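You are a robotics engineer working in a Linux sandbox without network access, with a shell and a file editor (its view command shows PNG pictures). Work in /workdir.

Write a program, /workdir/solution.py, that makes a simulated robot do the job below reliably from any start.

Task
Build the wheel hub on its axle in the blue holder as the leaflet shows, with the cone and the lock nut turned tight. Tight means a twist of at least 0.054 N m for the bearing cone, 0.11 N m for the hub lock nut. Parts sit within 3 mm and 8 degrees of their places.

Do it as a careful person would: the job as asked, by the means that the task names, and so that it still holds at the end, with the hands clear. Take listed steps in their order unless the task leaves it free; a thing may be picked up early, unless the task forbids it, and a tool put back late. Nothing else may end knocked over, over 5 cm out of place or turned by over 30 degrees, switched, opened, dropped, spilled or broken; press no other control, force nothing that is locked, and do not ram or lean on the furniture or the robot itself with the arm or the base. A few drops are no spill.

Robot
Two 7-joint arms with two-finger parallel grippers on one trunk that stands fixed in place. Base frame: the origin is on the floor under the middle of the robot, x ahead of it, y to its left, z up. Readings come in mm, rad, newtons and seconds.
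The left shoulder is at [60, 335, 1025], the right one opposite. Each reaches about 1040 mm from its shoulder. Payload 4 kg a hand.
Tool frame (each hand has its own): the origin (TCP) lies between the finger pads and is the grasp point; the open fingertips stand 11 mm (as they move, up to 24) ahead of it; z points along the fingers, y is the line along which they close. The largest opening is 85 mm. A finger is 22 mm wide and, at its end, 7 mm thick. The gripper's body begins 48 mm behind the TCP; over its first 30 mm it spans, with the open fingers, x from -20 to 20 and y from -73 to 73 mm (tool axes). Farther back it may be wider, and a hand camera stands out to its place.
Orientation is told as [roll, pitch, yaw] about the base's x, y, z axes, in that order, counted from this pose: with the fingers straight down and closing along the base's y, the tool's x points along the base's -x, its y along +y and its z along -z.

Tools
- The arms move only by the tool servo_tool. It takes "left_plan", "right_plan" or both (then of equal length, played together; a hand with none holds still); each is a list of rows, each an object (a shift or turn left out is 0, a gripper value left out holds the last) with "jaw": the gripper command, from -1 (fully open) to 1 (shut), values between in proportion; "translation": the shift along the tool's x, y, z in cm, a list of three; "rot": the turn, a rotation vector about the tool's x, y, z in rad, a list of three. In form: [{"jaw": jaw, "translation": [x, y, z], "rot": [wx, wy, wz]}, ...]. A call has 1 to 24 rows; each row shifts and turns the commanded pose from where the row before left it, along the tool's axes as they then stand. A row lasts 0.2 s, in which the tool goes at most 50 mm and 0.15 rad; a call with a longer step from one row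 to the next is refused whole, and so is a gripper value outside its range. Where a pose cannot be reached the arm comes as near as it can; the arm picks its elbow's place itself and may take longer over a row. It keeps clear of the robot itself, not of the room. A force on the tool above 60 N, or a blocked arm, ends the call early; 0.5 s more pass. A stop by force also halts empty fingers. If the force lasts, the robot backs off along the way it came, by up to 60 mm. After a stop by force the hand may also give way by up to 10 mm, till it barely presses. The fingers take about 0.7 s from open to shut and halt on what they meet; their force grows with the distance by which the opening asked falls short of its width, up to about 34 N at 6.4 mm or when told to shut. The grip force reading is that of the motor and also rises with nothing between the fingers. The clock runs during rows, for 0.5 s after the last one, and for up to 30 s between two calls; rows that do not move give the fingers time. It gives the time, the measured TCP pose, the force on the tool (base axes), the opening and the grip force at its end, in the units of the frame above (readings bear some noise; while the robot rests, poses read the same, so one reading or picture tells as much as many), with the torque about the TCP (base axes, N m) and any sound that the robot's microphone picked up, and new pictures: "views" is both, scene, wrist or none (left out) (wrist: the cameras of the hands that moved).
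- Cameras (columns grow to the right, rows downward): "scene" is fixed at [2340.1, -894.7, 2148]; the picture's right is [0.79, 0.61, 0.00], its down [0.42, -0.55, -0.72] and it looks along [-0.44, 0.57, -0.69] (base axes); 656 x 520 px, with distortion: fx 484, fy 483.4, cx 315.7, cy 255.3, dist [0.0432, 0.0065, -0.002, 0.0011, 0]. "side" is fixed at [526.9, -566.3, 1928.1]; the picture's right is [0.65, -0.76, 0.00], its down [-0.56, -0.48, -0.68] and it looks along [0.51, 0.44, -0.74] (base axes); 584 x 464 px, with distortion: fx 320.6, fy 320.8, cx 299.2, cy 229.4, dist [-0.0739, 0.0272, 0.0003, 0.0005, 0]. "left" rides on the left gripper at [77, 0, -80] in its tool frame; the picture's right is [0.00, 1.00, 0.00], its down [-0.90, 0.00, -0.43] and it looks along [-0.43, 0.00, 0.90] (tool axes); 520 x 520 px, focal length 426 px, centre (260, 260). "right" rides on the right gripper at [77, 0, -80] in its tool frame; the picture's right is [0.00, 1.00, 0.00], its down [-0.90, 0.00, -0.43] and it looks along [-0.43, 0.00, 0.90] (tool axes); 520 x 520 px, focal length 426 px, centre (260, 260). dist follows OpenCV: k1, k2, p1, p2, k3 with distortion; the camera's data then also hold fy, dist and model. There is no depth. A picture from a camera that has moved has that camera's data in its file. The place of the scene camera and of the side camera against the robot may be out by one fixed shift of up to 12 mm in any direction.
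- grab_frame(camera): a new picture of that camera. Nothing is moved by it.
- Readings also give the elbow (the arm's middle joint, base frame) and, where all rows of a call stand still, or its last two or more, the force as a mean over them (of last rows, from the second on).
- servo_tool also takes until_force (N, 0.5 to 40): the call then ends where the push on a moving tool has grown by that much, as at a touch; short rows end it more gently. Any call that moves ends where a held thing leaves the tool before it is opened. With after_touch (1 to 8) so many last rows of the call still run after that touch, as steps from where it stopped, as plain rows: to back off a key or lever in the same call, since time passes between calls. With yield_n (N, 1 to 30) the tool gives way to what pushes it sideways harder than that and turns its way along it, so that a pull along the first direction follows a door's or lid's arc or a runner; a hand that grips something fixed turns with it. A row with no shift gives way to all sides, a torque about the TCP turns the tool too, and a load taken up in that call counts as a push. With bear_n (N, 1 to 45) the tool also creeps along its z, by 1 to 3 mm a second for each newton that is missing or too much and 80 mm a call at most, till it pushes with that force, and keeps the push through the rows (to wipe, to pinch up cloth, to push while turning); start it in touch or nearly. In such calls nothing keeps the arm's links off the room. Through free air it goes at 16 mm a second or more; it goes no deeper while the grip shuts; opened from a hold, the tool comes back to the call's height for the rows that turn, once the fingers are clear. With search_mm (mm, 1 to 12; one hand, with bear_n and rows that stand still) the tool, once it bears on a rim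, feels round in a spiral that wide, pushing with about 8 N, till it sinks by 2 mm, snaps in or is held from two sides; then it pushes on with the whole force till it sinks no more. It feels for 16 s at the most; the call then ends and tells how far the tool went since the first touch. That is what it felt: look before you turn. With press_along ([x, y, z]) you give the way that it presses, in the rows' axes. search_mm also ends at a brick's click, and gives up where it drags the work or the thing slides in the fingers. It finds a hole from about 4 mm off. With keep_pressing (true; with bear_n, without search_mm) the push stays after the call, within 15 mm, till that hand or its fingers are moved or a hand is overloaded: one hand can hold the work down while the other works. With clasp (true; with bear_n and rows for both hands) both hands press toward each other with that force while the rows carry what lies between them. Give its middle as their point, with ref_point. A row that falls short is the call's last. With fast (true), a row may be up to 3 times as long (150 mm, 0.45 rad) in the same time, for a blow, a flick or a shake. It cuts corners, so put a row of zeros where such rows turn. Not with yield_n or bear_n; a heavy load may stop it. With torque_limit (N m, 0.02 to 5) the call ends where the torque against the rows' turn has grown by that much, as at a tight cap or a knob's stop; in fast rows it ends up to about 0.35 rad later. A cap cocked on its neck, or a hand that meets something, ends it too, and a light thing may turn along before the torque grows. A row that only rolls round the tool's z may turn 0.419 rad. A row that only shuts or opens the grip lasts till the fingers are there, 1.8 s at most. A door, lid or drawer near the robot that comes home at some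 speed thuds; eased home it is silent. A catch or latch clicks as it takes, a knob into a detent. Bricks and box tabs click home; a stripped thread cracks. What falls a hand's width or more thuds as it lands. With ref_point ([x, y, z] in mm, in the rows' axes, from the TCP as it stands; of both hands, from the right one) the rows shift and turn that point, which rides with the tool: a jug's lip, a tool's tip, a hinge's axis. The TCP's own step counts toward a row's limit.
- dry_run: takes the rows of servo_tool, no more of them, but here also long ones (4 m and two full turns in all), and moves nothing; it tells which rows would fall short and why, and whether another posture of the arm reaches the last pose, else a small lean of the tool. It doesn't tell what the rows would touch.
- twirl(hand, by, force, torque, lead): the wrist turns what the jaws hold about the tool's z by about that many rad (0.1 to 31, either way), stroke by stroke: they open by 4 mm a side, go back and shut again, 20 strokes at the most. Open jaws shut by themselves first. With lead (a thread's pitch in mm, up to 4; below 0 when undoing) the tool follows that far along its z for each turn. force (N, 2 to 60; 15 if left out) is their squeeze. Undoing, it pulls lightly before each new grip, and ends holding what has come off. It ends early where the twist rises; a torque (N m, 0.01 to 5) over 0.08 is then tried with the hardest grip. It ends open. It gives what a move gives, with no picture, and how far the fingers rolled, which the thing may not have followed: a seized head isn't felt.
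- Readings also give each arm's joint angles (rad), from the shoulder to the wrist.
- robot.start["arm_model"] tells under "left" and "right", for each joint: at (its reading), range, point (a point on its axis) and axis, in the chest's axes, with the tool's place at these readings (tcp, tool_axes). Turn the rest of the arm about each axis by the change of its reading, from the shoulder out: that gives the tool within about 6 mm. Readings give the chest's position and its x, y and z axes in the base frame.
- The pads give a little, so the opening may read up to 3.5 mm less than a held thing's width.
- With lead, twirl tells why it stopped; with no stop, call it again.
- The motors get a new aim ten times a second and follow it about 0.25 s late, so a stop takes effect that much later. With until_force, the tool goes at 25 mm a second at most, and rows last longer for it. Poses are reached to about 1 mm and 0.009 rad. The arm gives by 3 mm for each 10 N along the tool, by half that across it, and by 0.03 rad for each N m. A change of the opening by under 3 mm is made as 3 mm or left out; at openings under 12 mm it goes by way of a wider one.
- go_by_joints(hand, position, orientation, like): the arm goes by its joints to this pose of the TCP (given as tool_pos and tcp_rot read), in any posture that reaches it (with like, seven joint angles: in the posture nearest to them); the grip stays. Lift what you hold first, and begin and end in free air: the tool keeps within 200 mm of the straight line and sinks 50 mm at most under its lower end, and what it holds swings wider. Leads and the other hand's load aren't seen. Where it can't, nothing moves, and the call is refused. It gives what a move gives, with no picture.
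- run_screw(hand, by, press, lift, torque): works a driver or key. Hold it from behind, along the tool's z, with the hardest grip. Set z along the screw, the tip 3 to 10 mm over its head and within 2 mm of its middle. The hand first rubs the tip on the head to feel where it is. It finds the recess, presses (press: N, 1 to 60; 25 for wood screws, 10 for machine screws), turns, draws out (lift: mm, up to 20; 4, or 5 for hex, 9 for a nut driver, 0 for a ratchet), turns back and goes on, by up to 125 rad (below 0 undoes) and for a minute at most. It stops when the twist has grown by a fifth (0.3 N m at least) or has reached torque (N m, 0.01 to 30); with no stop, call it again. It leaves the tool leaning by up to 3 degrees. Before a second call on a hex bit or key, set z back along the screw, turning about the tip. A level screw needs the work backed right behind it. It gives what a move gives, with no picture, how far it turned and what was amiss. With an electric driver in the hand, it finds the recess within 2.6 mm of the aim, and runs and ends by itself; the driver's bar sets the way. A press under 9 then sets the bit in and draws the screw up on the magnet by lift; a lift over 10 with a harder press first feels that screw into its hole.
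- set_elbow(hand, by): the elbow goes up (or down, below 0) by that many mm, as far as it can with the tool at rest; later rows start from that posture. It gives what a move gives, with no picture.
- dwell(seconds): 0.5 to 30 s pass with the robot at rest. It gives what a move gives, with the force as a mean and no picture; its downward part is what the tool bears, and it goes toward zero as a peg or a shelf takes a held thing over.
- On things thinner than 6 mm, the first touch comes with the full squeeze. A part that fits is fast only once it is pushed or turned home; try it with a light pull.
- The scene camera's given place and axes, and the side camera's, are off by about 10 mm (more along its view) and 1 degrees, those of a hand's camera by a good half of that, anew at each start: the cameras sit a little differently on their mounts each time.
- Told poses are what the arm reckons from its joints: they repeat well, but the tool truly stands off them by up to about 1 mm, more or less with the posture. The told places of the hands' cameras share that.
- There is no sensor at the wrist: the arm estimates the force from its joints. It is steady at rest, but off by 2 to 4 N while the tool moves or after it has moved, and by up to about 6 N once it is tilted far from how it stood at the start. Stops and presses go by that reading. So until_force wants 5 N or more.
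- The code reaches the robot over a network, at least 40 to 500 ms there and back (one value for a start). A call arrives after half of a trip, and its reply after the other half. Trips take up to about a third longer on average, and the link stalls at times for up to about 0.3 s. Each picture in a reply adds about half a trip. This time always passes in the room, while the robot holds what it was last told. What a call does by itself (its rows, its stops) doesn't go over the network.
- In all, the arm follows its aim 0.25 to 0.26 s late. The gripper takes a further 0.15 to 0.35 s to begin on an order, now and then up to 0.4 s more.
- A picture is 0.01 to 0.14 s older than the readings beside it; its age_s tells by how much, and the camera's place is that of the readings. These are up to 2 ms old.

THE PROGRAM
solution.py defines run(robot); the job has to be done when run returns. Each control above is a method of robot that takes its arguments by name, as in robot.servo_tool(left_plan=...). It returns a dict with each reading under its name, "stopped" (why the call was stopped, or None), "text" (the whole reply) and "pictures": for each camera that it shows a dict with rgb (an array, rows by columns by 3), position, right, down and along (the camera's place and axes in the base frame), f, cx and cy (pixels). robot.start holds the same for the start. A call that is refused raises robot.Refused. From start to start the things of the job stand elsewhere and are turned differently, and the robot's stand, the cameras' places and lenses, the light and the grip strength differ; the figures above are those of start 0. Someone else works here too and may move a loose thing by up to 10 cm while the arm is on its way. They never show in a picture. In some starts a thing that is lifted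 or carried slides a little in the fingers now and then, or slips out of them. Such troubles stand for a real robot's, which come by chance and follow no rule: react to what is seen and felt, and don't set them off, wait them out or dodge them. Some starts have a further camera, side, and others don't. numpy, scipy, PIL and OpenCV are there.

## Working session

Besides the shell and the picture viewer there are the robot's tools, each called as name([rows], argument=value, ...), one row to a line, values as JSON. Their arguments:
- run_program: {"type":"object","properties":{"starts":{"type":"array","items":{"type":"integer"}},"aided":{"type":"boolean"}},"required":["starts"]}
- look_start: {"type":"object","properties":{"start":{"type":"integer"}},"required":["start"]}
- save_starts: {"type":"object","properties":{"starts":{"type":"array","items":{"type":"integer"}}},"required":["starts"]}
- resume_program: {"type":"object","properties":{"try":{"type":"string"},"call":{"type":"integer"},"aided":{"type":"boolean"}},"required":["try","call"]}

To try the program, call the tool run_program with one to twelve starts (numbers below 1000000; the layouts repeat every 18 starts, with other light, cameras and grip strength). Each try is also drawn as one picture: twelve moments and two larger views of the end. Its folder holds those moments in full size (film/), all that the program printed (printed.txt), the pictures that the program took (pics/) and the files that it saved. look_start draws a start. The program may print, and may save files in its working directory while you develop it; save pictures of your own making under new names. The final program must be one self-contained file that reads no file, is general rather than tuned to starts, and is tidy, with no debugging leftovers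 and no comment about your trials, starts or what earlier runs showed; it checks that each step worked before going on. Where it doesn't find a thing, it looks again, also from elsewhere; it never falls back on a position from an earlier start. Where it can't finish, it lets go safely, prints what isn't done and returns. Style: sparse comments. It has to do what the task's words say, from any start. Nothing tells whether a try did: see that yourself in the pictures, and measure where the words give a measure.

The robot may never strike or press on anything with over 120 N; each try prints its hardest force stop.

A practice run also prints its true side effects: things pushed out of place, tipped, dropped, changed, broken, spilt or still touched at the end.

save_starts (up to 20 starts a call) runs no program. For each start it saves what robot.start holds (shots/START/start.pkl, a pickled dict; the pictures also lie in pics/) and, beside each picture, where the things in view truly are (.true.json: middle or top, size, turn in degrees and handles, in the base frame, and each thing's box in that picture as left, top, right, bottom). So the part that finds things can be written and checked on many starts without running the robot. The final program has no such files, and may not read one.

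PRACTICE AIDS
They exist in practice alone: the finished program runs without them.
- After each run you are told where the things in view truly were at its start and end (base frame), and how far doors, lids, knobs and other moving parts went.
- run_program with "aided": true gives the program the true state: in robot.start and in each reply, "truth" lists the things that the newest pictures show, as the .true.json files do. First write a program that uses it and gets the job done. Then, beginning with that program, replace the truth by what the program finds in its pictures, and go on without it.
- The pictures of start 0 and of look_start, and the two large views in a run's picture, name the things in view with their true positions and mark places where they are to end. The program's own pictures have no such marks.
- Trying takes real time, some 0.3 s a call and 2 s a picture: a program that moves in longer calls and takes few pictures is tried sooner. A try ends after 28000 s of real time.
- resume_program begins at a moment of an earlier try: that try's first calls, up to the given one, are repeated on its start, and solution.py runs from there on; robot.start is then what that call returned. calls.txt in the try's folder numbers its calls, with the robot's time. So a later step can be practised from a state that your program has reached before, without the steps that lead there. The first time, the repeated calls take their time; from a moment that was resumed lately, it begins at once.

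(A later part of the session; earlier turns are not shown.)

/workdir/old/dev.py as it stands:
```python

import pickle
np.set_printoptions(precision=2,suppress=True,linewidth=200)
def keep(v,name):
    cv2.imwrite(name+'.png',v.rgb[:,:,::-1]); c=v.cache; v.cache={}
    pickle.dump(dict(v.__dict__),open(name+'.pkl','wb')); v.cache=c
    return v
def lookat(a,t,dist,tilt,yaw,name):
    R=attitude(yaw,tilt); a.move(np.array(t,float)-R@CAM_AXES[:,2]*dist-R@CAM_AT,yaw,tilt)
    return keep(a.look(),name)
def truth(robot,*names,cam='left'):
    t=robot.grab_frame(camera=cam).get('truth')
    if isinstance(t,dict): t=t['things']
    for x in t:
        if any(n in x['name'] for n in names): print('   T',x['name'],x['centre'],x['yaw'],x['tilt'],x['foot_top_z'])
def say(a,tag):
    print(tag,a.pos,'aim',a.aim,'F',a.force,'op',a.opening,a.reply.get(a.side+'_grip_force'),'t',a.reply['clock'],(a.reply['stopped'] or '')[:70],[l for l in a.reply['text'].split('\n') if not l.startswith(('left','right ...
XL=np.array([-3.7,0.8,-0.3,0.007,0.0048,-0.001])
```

```bash
cd /workdir && ls && cat mk.sh && wc -l p*.py dev.py && cat p1_geo.py p2_see.py
```

```text
cal.py
core.py
data
dev.py
ld.py
lib.py
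mk.sh
mounts.pkl
off.py
old
p1_geo.py
p2_see.py
p3_arm.py
p4_job.py
pics
runs
see.py
sheet.py
shots
solution.py
start0
t1.py
t2.py
t3.py
t4.py
tt.py
v
x_drop.py
#!/bin/sh
cd /workdir && cat p1_geo.py p2_see.py p3_arm.py p4_job.py > lib.py && cat lib.py dev.py $1 > solution.py && python3 -c "import solution"
  101 p1_geo.py
  252 p2_see.py
  112 p3_arm.py
  478 p4_job.py
   49 dev.py
  992 total
"""Builds the wheel hub on its axle with the left arm, guided by that hand's camera and by touch."""
import itertools

import cv2
import numpy as np
from scipy.optimize import least_squares
from scipy.spatial.transform import Rotation

UP = np.array([0.0, 0.0, 1.0])
SHOULDER = np.array([60.0, 335.0, 1025.0])
DOWN_POSE = np.diag([-1.0, 1.0, -1.0])
CAMERA_AT = np.array([77.0, 0.0, -80.0])
CAMERA_AXES = np.array([[0, -0.9031, -0.4295], [1, 0, 0], [0, -0.4295, 0.9031]])
# At this tilt the camera looks straight down, and the axle passes between it and the gripper's body.
LEAN = 0.47


# Geometry

def turn(vector):
    return Rotation.from_rotvec(vector).as_matrix()


def attitude(yaw, tilt):
    """Tool axes. A tilt above 0 swings the fingers toward the camera's side."""
    return turn([0, 0, yaw]) @ turn([0, tilt, 0]) @ DOWN_POSE


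def outward(point):
    """The yaw that puts the camera on the side away from the shoulder."""
    return np.arctan2(point[1] - SHOULDER[1], point[0] - SHOULDER[0]) + np.pi


def wrap(angle, period=2 * np.pi):
    return (angle + period / 2) % period - period / 2


def heading_vector(angle):
    return np.array([np.cos(angle), np.sin(angle), 0.0])


def apart(a, b):
    return np.linalg.norm((a - b)[..., :2], axis=-1)


def ramp(x, low, high):
    return np.clip((x - low) / (high - low), 0, 1)


def grid(span, step):
    axes = [np.arange(-round(s / step), round(s / step) + 1) * step for s in span]
    return np.stack(np.meshgrid(*axes, indexing="ij"), -1).reshape(-1, 3)


def tip_ahead(opening):
    return float(np.interp(opening, [0, 18, 32, 45, 65, 85], [23.8, 23.6, 22.8, 21.2, 17.0, 10.5]))


# An outline is a pair of arrays: points, and the direction of the edge at each.

def circle(radius, z, n=40):
    a = np.arange(n) * 2 * np.pi / n
    c, s = np.cos(a), np.sin(a)
    return np.c_[radius * c, radius * s, np.full(n, z)], np.c_[-s, c, 0 * c]


def joined(*outlines):
    return tuple(np.vstack(a) for a in zip(*outlines))


def circles(*sizes):
    return joined(*[circle(*size) for size in sizes])


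def lines(*ends, n=8):
    ends = np.array(ends, float)
    points = [a + (b - a) * t for a, b in ends for t in (np.arange(n) + 0.5) / n]
    return np.array(points), np.repeat([(b - a) / np.linalg.norm(b - a) for a, b in ends], n, axis=0)


def polygon(corners, n=8):
    return lines(*zip(corners, corners[1:] + corners[:1]), n=n)


def rectangle(length, width, z, x=0.0, n=8):
    return polygon([(x + a * length / 2, b * width / 2, z) for a, b in ((1, 1), (-1, 1), (-1, -1), (1, -1))], n)


def hexagon(across, z):
    return polygon([heading_vector((k + 0.5) * np.pi / 3) * across / np.sqrt(3) + z * UP for k in range(6)])


def flanks(toward, *spans):
    """The sides of upright cylinders (radius, bottom, top), as seen from the given direction."""
    side = heading_vector(np.arctan2(toward[1], toward[0]) + np.pi / 2)
    return lines(*[(s * r * side + low * UP, s * r * side + high * UP) for r, low, high in spans for s in (-1, 1)], n=12)


def turned(outline, axes):
    return tuple(a @ axes.T for a in outline)


# Seeing

class Camera:
    """What is learnt about the hand's camera: its true seat, and the colour it gives the bench."""

    def __init__(self):
        self.mount = np.zeros(6)
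        self.bench_colour = None


class View:
    def __init__(self, picture, camera, opening):
        self.rgb, self.camera, self.opening = picture["rgb"], camera, opening
        self.f, self.centre = picture["f"], np.array([picture["cx"], picture["cy"]], float)
        self.told_at = np.array(picture["position"], float)
        self.told_axes = np.array([picture["right"], picture["down"], picture["along"]], float).T
        self.tool_axes = Rotation.from_matrix(self.told_axes @ CAMERA_AXES.T).as_matrix()
        self.tcp = self.told_at - self.tool_axes @ CAMERA_AT
        r, g, b = np.moveaxis(np.log(self.rgb.astype(np.float32) + 12), -1, 0)
        self.logs = np.dstack([(r + 2 * g + b) / 4, r - b, g - (r + b) / 2])
        self.cache = {}
        self.remount()

    def remount(self):
        self.at = self.told_at + self.told_axes @ self.camera.mount[:3]
        self.axes = self.told_axes @ turn(self.camera.mount[3:])

    def project(self, points):
        q = (points - self.at) @ self.axes
        return self.centre + self.f * q[..., :2] / np.maximum(q[..., 2:], 1e-3)

    def on_plane(self, pixels, z):
        xy = (np.asarray(pixels, float) - self.centre) / self.f
        rays = np.concatenate([xy, np.ones_like(xy[..., :1])], -1) @ self.axes.T
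        return self.at + rays * (z - self.at[2]) / rays[..., 2:]

    def gradients(self, blur):
        if blur not in self.cache:
            image = cv2.GaussianBlur(self.logs * np.float32([1, 1.5, 2]), (0, 0), blur)
            self.cache[blur] = [cv2.Sobel(image, -1, i, 1 - i, scale=np.hypot(blur, 1) * 2.5 / 8) for i in (1, 0)]
        return self.cache[blur]

    def clear(self):
        """1 where the fingers do not hide the scene."""
        mask = np.ones(self.rgb.shape[:2], np.uint8)
        half, tip = self.opening / 2, tip_ahead(self.opening)
        for side in (-1, 1):
            for x, outer, near, far in ((12, half + 9, tip + 1, tip - 40), (20, half + 32, tip - 40, -60)):
                corners = np.array(list(itertools.product((-x, x), (side * half, side * outer), (near, far))))
                pixels = self.project(self.tcp + corners @ self.tool_axes.T)
                cv2.fillConvexPoly(mask, cv2.convexHull(pixels.astype(np.int32)), 0)
        return mask

    def tint(self, colour):
        """How well each pixel has the named colour, judged against that of the bench."""
        if colour not in self.cache:
            light, warm, green = np.moveaxis(cv2.GaussianBlur(self.logs, (0, 0), 0.7) - self.camera.bench_colour, -1, 0)
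            steel = ramp(warm, -0.08, -0.2) * ramp(warm, -0.8, -0.6)
            self.cache.update(
                steel=steel, paper=steel * ramp(light, -0.6, -0.4),
                black=ramp(light, -0.4, -1.0) * ramp(warm, 0.3, 0.1),
                orange=ramp(warm, 0.18, 0.32) * ramp(green, 0.02, -0.03),
                brass=ramp(warm, 0.2, 0.4) * ramp(green, 0.08, 0.15),
                bench=ramp(warm, -0.14, -0.08) * ramp(warm, 0.28, 0.2),
                bare=ramp(np.abs(warm), 0.14, 0.07) * ramp(green, 0.04, 0.02) * self.clear(),
                clear=np.float32(self.clear()))
        return self.cache[colour]

    def share(self, colour, places, points):
        return sample(self.tint(colour), self.project(places[:, None] + points)).mean(1)

    def looks(self, points):
        """Colour and graininess at each point, for comparing pictures taken at different times."""
        soft = cv2.GaussianBlur(self.logs, (0, 0), 2.5)
        grain = np.abs(cv2.GaussianBlur(self.logs[..., 0], (0, 0), 0.8) - soft[..., 0])
        image = np.dstack([soft - np.median(soft, axis=(0, 1)), 5 * cv2.GaussianBlur(grain, (0, 0), 2.5)])
        return sample(image, self.project(points))

    def edges(self, outline, places, blur):
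        """Mean edge strength across the outline, for each of the places."""
        points, tangents = outline
        pixels = self.project(places[:, None] + points)
        t = self.project(places[:, None] + points + 0.2 * tangents) - pixels
        t /= np.linalg.norm(t, axis=-1, keepdims=True) + 1e-9
        gx, gy = (sample(g, pixels) for g in self.gradients(blur))
        across = np.linalg.norm(gx * t[..., 1:] - gy * t[..., :1], axis=-1)
        along = np.linalg.norm(gx * t[..., :1] + gy * t[..., 1:], axis=-1)
        strength = np.maximum(across - along, 0)
        return (strength / (strength + 0.3)).mean(1)


def sample(image, pixels):
    flat = np.clip(pixels.reshape(-1, 2), -9, 9999).astype(np.float32)
    block = np.resize(flat, (-(-len(flat) // 1024), 1024, 2))
    values = cv2.remap(image, block, None, cv2.INTER_LINEAR)
    return values.reshape((-1,) + image.shape[2:])[:len(flat)].reshape(pixels.shape[:-1] + image.shape[2:])


def locate(views, outline, guess, span, axes=np.eye(3)):
    """The place within `span` of the guess where the outline fits best, and how well it fits."""
    place, span = np.array(guess, float), np.array(span, float)
    outlines = [turned(outline((v.at - place) @ axes) if callable(outline) else outline, axes) for v in views]
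    for step, blur in ((1.2, 1.8), (0.5, 1.0), (0.15, 0.8)):
        places = place + grid(span, step) @ axes.T
        score = np.mean([v.edges(o, places, blur) for v, o in zip(views, outlines)], axis=0)
        place, span = places[score.argmax()], (span > 0) * step * 1.2
    return place, score.max()


def best_turn(views, outline, place, angles):
    scores = [sum(v.edges(turned(outline, turn(a * UP)), place[None], 1.2)[0] for v in views) for a in angles]
    return angles[int(np.argmax(scores))]


def calibrate(views, camera, bench):
    """Sets the camera's seat from the grain of the bench; gives the bench's height and the matches that agree."""
    sift = cv2.SIFT_create(1200, contrastThreshold=0.008)
    features = [sift.detectAndCompute(cv2.cvtColor(v.rgb, cv2.COLOR_RGB2GRAY), v.clear()) for v in views]
    pairs = []
    for (a, (keys_a, codes_a)), (b, (keys_b, codes_b)) in itertools.combinations(zip(views, features), 2):
        if min(len(keys_a), len(keys_b)) > 2:
            good = [m for m, n in cv2.BFMatcher().knnMatch(codes_a, codes_b, k=2) if m.distance < 0.75 * n.distance]
            pixels = np.reshape([keys_a[m.queryIdx].pt + keys_b[m.trainIdx].pt for m in good], (-1, 4)) - 0.25
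            pairs.append((a, pixels[:, :2], b, pixels[:, 2:]))

    def gaps(x):
        camera.mount = x[:6]
        for v in views:
            v.remount()
        return np.vstack([(a.on_plane(p, x[6]) - b.on_plane(q, x[6]))[:, :2] for a, p, b, q in pairs])

    x, unit = np.r_[camera.mount, bench], np.array([5, 5, 5, 0.01, 0.01, 0.01, 10])
    for limit in (30, 5, 1.5):
        near = np.linalg.norm(gaps(x), axis=1) < limit
        x = least_squares(lambda y: np.r_[gaps(y)[near].ravel(), 0.1 * (y / unit)[:6]], x,
                          loss="cauchy", f_scale=limit / 4, x_scale=unit).x
    return x[6], int((np.linalg.norm(gaps(x), axis=1) < 1).sum())


def spot_holder(views, bench):
    """Rough middle and heading of the blue plate, or None."""
    found = []
    for v in views:
        warm = cv2.GaussianBlur(v.logs[..., 1], (0, 0), 1)
        blue = cv2.morphologyEx(np.uint8(warm < -0.4), cv2.MORPH_CLOSE, np.ones((3, 3)))
        for contour in cv2.findContours(blue, cv2.RETR_EXTERNAL, cv2.CHAIN_APPROX_SIMPLE)[0]:
            hull = cv2.convexHull(contour)
            flat = np.float32(v.on_plane(hull[:, 0], bench + 10)[:, :2])
            if 3000 < cv2.contourArea(flat) < 13000:
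                inside = cv2.fillConvexPoly(np.zeros_like(blue), hull, 1)
                around = np.median(warm[cv2.dilate(inside, np.ones((17, 17))) > inside])
                middle, (a, b), angle = cv2.minAreaRect(flat)
                misfit = abs(max(a, b) - 110) + abs(min(a, b) - 70)
                if around > 0.12:
                    score = blue[inside > 0].mean() - misfit / 100
                    found.append((score, np.r_[middle, bench], np.radians(angle + 90 * (a < b))))
    return max(found, key=lambda f: f[0])[1:] if found else None


def find_leaflet(views, bench, heading):
    """Points on the tent-shaped leaflet, which stands along the bench, fitted from one of the paper's corners."""
    corners = []
    for v in views:
        paper = cv2.morphologyEx(np.uint8(v.tint("paper") * v.tint("clear") > 0.5), cv2.MORPH_OPEN, np.ones((3, 3)))
        beside = cv2.blur(v.tint("bench") * v.tint("clear"), (25, 25), borderType=cv2.BORDER_CONSTANT)
        for contour in cv2.findContours(paper, cv2.RETR_EXTERNAL, cv2.CHAIN_APPROX_SIMPLE)[0]:
            if cv2.contourArea(contour) > 1500:
                pixels = cv2.approxPolyDP(cv2.convexHull(contour), 12, True)[:, 0]
                corners += [v.on_plane(p, bench) for p in pixels if beside[p[1], p[0]] > 0.55]
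    rim = lines(*[((x, y, 0), end) for y in (0, 193) for x, end in
                  ((0, (210, y, 0)), (210, (420, y, 0)), (0, (0, 96.5, 265)), (420, (420, 96.5, 265)))])
    x, y, _ = grid([210, 96, 0], 12).T
    faces = np.c_[x + 210, y + 96.5, 265 - np.abs(y) * 265 / 96.5]
    inner = faces[(np.abs(x) < 195) & (faces[:, 2] > 10)][::5]
    best, points, corners = 0.0, np.zeros((0, 3)), np.array(corners)
    for yaw, ends, sides in itertools.product(np.arange(-0.6, 0.6, 0.025) if len(corners) else [], (-1, 1), (-1, 1)):
        axes = turn((heading + yaw) * UP) * [ends, sides, 1]
        score = sum(v.edges(turned(rim, axes), corners, 1.8) + 0.3 * v.share("paper", corners, inner @ axes.T)
                    - 2 * v.share("bench", corners, inner @ axes.T) for v in views)
        if score.max() > best:
            best, points = score.max(), faces @ axes.T + corners[score.argmax()]
    return points


# The parts. Heights count from a part's foot.

class Part:
    def __init__(self, name, colour, radius, hole, height, face, grip, outline):
        """`face` is the height of the coloured ring that shows from above, `grip` where the fingers take it."""
        self.name, self.colour, self.radius, self.hole = name, colour, radius, hole
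        self.height, self.face, self.grip, self.outline = height, face, grip, outline
        self.inside = circles(*[(hole + (radius - hole) * t, face, 12) for t in (0.35, 0.7)])[0]
        self.around = circle(radius * 1.15 + 2.5, face, 16)[0]

    def shade(self, view, places):
        shade = view.share(self.colour, places, self.inside) - view.share(self.colour, places, self.around)
        if self in (CONE, NUT):
            deep = view.share("black", places, circles((0.5, self.face, 2), (2.5, self.face, 6))[0])
            shade *= 1 - 0.6 * np.abs(deep - (self is CONE))
        return shade


def axle_outline(toward):
    return joined(circles((4.3, 146), (10.5, 37), (10.5, 28.5)), flanks(toward, (4, 55, 93), (4.4, 98, 144)))


def tip_outline(toward):
    return joined(circle(4.3, 0), flanks(toward, (4.4, -15, -1)))


AXLE = Part("axle", "black", 4.5, 0, 146, 146, 131, axle_outline)
AXLE.inside = np.arange(55, 140, 12)[:, None] * UP
AXLE.around = circles(*[(11, z, 4) for z in AXLE.inside[:, 2]])[0]
RING = Part("dust ring", "orange", 16, 8.5, 5, 5, 2.5, circles((16, 5), (8.5, 5)))
CAGE = Part("ball cage", "steel", 14, 7, 7, 4, 3.5, circles((14, 4), (7, 4)))
SHELL = Part("hub shell", "steel", 28, 6.5, 66, 57, 55.5, circles((28, 57, 80), (6.6, 56), (18.5, 66)))
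CONE = Part("bearing cone", "steel", 10.5, 4.8, 22, 22, 18, circles((10.4, 22), (4.7, 22)))
SPACER = Part("brass spacer", "brass", 9, 5, 5, 5, 2.5, circles((9, 5), (5, 5)))
NUT = Part("lock nut", "steel", 8.7, 5, 8, 8, 4, circles((8.9, 8), (4.8, 8)))
HOLDER_TOP = joined(circle(5, 42.5), *[rectangle(6.5, 23.5, 49, x) for x in (-12.2, 12.2)])
HOLDER = joined(HOLDER_TOP, rectangle(109, 69, 10, n=16))
# Parts stand on the bench, on a board or plate, or on a peg.
LEVELS = np.array([0.0, 10.0, 18.0])


def find(views, part, middle, span, bench):
    """The places of such parts within `span` of the middle, the surest first."""
    step = max(2.5, part.radius / 3.5)
    flat = grid([span, span, 0], step) + [middle[0], middle[1], bench]
    places = np.vstack([flat + z * UP for z in ([9] if span > 200 else LEVELS)])
    total = seen = 0
    for v in views:
        clear = v.share("clear", places, part.inside[::3]) > 0.7
        shade = np.zeros(len(places))
        if clear.any():
            shade[clear] = part.shade(v, places[clear])
        total, seen = total + shade, seen + clear
    rough, found = total / (seen + 0.3), []
    for _ in range(6):
        if rough.max() < 0.2:
            break
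        place = places[rough.argmax()]
        rough[apart(places, place) < max(15, part.radius * 1.5)] = 0
        seeing = [v for v in views if v.share("clear", place[None], part.inside[::3])[0] > 0.7]
        place, fit = locate(seeing, part.outline, place, [step, step, 9 * (len(seeing) > 1)])
        score = fit * np.mean([part.shade(v, place[None])[0] for v in seeing])
        debug("cand", part.name, place, fit, score, len(seeing))
        if score > (0.08 if part is AXLE else 0.22):
            found.append((score, place))
    return [place for _, place in sorted(found, key=lambda f: -f[0])]
```

```bash
cd /workdir && cat p3_arm.py dev.py x_drop.py ld.py
```

```text
# Moving

class Arm:
    """One arm. Its yaw is kept unwrapped, so that the last joint stays within its range."""

    def __init__(self, robot, side):
        self.robot, self.side = robot, side
        self.jaw = float(np.clip(1 - 2 * robot.start[side + "_opening"] / 85, -1, 1))
        self.note(robot.start)
        self.resync()

    def note(self, reply):
        self.stopped = reply["stopped"]
        self.pos = np.array(reply[self.side + "_tool_pos"], float)
        self.axes = Rotation.from_euler("xyz", reply[self.side + "_tcp_rot"]).as_matrix() @ DOWN_POSE
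        self.opening = reply[self.side + "_opening"]
        self.joints = reply[self.side + "_joint angles"]

    def resync(self):
        """Takes the measured pose as the commanded one."""
        self.aim, self.aim_axes = self.pos.copy(), self.axes.copy()
        _, self.tilt, yaw = Rotation.from_matrix(self.axes @ DOWN_POSE).as_euler("xyz")
        about = outward(self.pos) - self.joints[6] - self.joints[4] * np.cos(self.joints[5])
        self.yaw = about + wrap(yaw - about)

    def play(self, rows, **options):
        for i in range(0, len(rows), 24):
            self.note(self.robot.servo_tool(**{self.side + "_plan": rows[i:i + 24]}, **options))
            if self.stopped:
                break

    def follow(self, poses, step=40.0, **options):
        """Goes through the poses (position, yaw, tilt); tells whether it came to the last."""
        rows = []
        for pos, yaw, tilt in poses:
            askew = Rotation.from_matrix(attitude(self.yaw, self.tilt).T @ self.aim_axes).as_rotvec()
            angle = np.hypot(yaw - self.yaw, tilt - self.tilt) + np.linalg.norm(askew)
            n = int(max(1, np.ceil(np.linalg.norm(pos - self.aim) / step), np.ceil(angle / 0.14)))
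            axes = [attitude(self.yaw + (yaw - self.yaw) * t, self.tilt + (tilt - self.tilt) * t)
                    @ turn(askew * (1 - t)) for t in np.linspace(0, 1, n + 1)]
            rows += [{"jaw": self.jaw, "rot": Rotation.from_matrix(a.T @ b).as_rotvec().tolist(),
                      "translation": (a.T @ (pos - self.aim) / n / 10).tolist()} for a, b in zip(axes, axes[1:])]
            self.aim, self.aim_axes, self.yaw, self.tilt = np.array(pos, float), axes[-1], yaw, tilt
        self.play(rows + [{"jaw": self.jaw}] * (0 if options else 2), **options)
        askew = Rotation.from_matrix(self.axes.T @ self.aim_axes).magnitude()
        if self.stopped or np.linalg.norm(self.pos - self.aim) > 4 or askew > 0.06:
            self.resync()
            return False
        return True

    def move(self, pos, yaw=None, tilt=None, step=40.0, **options):
        pose = np.array(pos, float), self.yaw if yaw is None else yaw, self.tilt if tilt is None else tilt
        return self.follow([pose], step, **options)

    def settle(self, where, goal):
        """Brings a point of the tool to its goal, against the arm's small sticking."""
        for _ in range(4):
            error = goal - self.pos - self.axes @ where
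            if np.linalg.norm(error) < 0.45:
                break
            self.move(self.aim + error * (0.8 if np.linalg.norm(error) < 2 else 1), step=10)

    def grip(self, opening):
        self.jaw = float(np.clip(1 - 2 * opening / 85, -1, 1))
        self.play([{"jaw": self.jaw}] * 3)
        return self.opening


def hand_points(opening):
    """Points on the fingers, the gripper, its camera and the wrist, in the tool's axes."""
    half, tip = opening / 2, tip_ahead(opening)
    boxes = [((-11, 11), (half, half + 7.5), (tip - 20, tip), 4),
             ((-11, 11), (half, half + 13), (tip - 40, tip - 20), 7),
             ((-19, 19), (half - 5, min(half + 33, 73)), (tip - 62, tip - 40), 10),
             ((-20, 20), (0, 62 + half / 4), (-95, -48), 14),
             ((-57, 40), (0, 45), (-320, -80), 25),
             ((40, 103), (0, 17), (-130, -72), 15),
             ((40, 82), (0, 46), (-175, -140), 20)]
    points = np.vstack([list(itertools.product(*[np.linspace(a, b, int((b - a) / step) + 2) for a, b in sides]))
                        for *sides, step in boxes])
    return np.vstack([points, points * [1, -1, 1]])


def strain(pos, yaw, tilt):
    """How awkward a pose is for the left arm: 0 is easy, 100 is out of reach."""
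    fingers = attitude(yaw, tilt)[:, 2]
    wrist = pos - 310 * fingers - SHOULDER
    reach = np.linalg.norm(wrist)
    slope = np.arcsin(wrist[2] / reach) - np.arccos(np.clip((reach ** 2 - 78200) / (629 * reach), -1, 1))
    forearm = np.cos(slope) * heading_vector(np.arctan2(wrist[1], wrist[0])) + np.sin(slope) * UP
    bend = np.arccos(forearm @ fingers)
    spin = abs(yaw - outward(pos))
    return (100 * (ramp(reach, 712, 738) + ramp(reach, 285, 245) + ramp(bend, 1.9, 2.05) + ramp(spin, 2.5, 3.0))
            + 15 * ramp(bend, 0.4, 0.1) + 2 * spin + max(0, reach - 738))


class Relief:
    """A height map of the bench, made of upright cylinders (x, y, radius, top) widened by a margin."""

    def __init__(self, cylinders, bench, margin):
        self.corner = np.array([-300.0, -800.0])
        self.heights = np.full((1100, 900), bench, np.float32)
        for x, y, radius, top in sorted(cylinders, key=lambda c: c[3]):
            middle = np.round(([x, y] - self.corner) * 8).astype(int)
            cv2.circle(self.heights, middle.tolist(), int((radius + margin) * 8), float(top), -1, shift=4)

    def lowest(self, pos, points):
        """The height of `pos` at which points that ride with it would first touch."""
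        column, row = np.round((pos[:2] + points[:, :2] - self.corner) / 2).astype(int).T
        return (self.heights[np.clip(row, 0, 1099), np.clip(column, 0, 899)] - points[:, 2]).max()



import pickle, time, os
np.set_printoptions(precision=2, suppress=True, linewidth=220)
_S = {"n": 0, "calls": 0, "truth": {}, "clock": 0}
def debug(*a):
    if a[0] == "cand" and a[4] < 0.1: return
    print(f"[{_S['calls']} {_S['clock']:.0f}s]", *[round(float(x), 3) if isinstance(x, (float, np.floating)) else x for x in a])
def extra(r):
    return [l for l in r["text"].split("\n") if not l.startswith(("left", "right", "chest", "head", "clock", "stopped"))]
class _Robot:
    def __init__(s, r): s.r, s.start, s.Refused = r, r.start, r.Refused
    def __getattr__(s, n):
        f = getattr(s.r, n)
        def g(**k):
            out = f(**k); _S["calls"] += 1; _S["clock"] = out.get("clock") or _S["clock"]
            if out.get("stopped") and "until_force" not in k and n != "twirl": debug("STOP", n, out["stopped"])
            if n == "servo_tool" and extra(out) not in ([], [""]): debug("TEXT", extra(out))
            t = out.get("truth")
            if n == "grab_frame" and t:
                t = t["things"] if isinstance(t, dict) else t
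                _S["now"] = t
                for x in t:
                    if not x["name"].startswith(("hub", "dust r", "ball", "brass", "bearing", "axle", "leaflet", "hand")): continue
                    key = (x["name"], *x["centre"], x["tilt"])
                    if key not in _S["truth"]:
                        _S["truth"][key] = 1
                        if _S["n"] > 8: debug("   T", x["name"], x["centre"], x["yaw"], x["tilt"], x["foot_top_z"])
            return out
        return g
_picture = Job.picture
def picture(self):
    v = _picture(self); _S["n"] += 1
    pickle.dump(dict(pic=dict(rgb=cv2.imencode(".png", v.rgb)[1], f=v.f, cx=v.centre[0], cy=v.centre[1], position=v.told_at, right=v.told_axes[:, 0], down=v.told_axes[:, 1], along=v.told_axes[:, 2]),
                     opening=v.opening, mount=self.camera.mount, colour=self.camera.bench_colour, bench=self.bench, base=getattr(self, "base", None), held=self.held and self.held.name, truth=_S.get('now'),
                     foot=getattr(self, "foot", None), part_axes=getattr(self, "part_axes", None)), open(f"v{_S['calls']:03d}.pkl", "wb"))
    return v
Job.picture = picture
_follow = Arm.follow
def follow(self, poses, *a, **k):
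    ok = _follow(self, poses, *a, **k)
    if not ok and not k: debug("SHORT", self.pos - poses[-1][0], self.yaw - poses[-1][1], self.tilt - poses[-1][2], np.array(self.joints))
    return ok
Arm.follow = follow
_run = run
def run(robot):
    t = time.time()
    try: _run(_Robot(robot))
    finally: debug("END", time.time() - t)

NAMES = {AXLE: "hub axle", NUT: "hub lock nut"}
def build(self):
    self.map_bench(); self.base = self.holder + 27 * UP
    rng = np.random.default_rng(int(abs(self.camera.mount[0]) * 1e6))
    for part in (CONE, SHELL, NUT, SPACER, CAGE, RING, CAGE, RING, AXLE):
        try:
            self.fetch(part, {0.0: 0, 0.25: 15, LEAN: 30} if part is AXLE else {LEAN: 0, 0.65: 4, 0.25: 5, 0.0: 10})
        except Slipped:
            debug("REAL SLIP")
        except Unfinished:
            continue
        a = self.arm
        shift = np.r_[rng.normal(0, 5, 2), rng.choice([0, 0, 15, 50])]
        a.move(a.aim + shift, a.yaw, a.tilt + (rng.normal(0, 0.25) if part in (CONE, SHELL) else rng.normal(0, 0.08)))
        at = self.foot_now(); self.held = None; a.grip(85); self.robot.dwell(seconds=2)
        a.move(a.aim + 40 * UP)
        at[2] = self.bench + 10
        self.look(at + 330 * UP, outward(at), LEAN)
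        t = [x for x in _S["now"] if x["name"] == NAMES.get(part, part.name)]
        t = [x for x in t if not any(apart(np.array(x["centre"]), p) < 8 for p in self.loose[part])]
        if not t:
            debug("GONE", part.name); continue
        x = min(t, key=lambda x: apart(np.array(x["centre"]), at)); c = np.array(x["centre"])
        if c[2] < 700: debug("FLOOR", part.name); continue
        self.fixed.append((*c[:2], max(part.radius, part.height / 2), x["foot_top_z"][1]))
        yaw = outward(c); d = 170 + 0.7 * max(part.height, 2 * part.radius)
        for back, side in ((40, 50), (40, -50), (-45, 0)):
            self.look(c + d * UP + turn(yaw * UP) @ [back, side, 0], yaw, LEAN)
        debug("DROP", part.name, "|", c, x["tilt"], x["foot_top_z"], apart(c, at))
    self.overview(); debug("OVER")
Job.build = build
import pickle, glob, re, numpy as np, cv2, lib
from lib import *
np.set_printoptions(precision=2, suppress=True, linewidth=220)
lib.debug = lambda *a: None
def load(run, n):
    d = pickle.load(open(f"{run}/v{n:03d}.pkl", "rb"))
    p = dict(d["pic"]); p["rgb"] = cv2.imdecode(p["rgb"], 1)
    c = Camera(); c.mount = d["mount"]; c.bench_colour = d["colour"]
    v = View(p, c, d["opening"]); v.d = d
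    return v
def events(run, word):
    out = []
    for l in open(f"{run}/printed.txt"):
        m = re.match(r"\[(\d+) \d+s\] " + word + r" (.*)", l)
        if m: out.append((int(m[1]), m[2]))
    return out
def shots(run): return sorted(int(f[-7:-4]) for f in glob.glob(run + "/v???.pkl"))
def last(run, n, k=2): return [load(run, m) for m in [m for m in shots(run) if m <= n][-k:]]
def crop(v, p, r=70, s=2):
    x, y = v.project(p).astype(int); im = cv2.copyMakeBorder(v.rgb, r+200, r+200, r+200, r+200, 0)
    return cv2.resize(im[y+200:y+200+2*r, x+200:x+200+2*r], None, fx=s, fy=s, interpolation=cv2.INTER_CUBIC)
def save(name, rows):
    w = max(sum(i.shape[1] for i in r) for r in rows)
    im = np.vstack([np.pad(np.hstack(r), ((0,0),(0,w-sum(i.shape[1] for i in r)),(0,0))) for r in rows])
    cv2.imwrite(name, im[..., ::-1])
```

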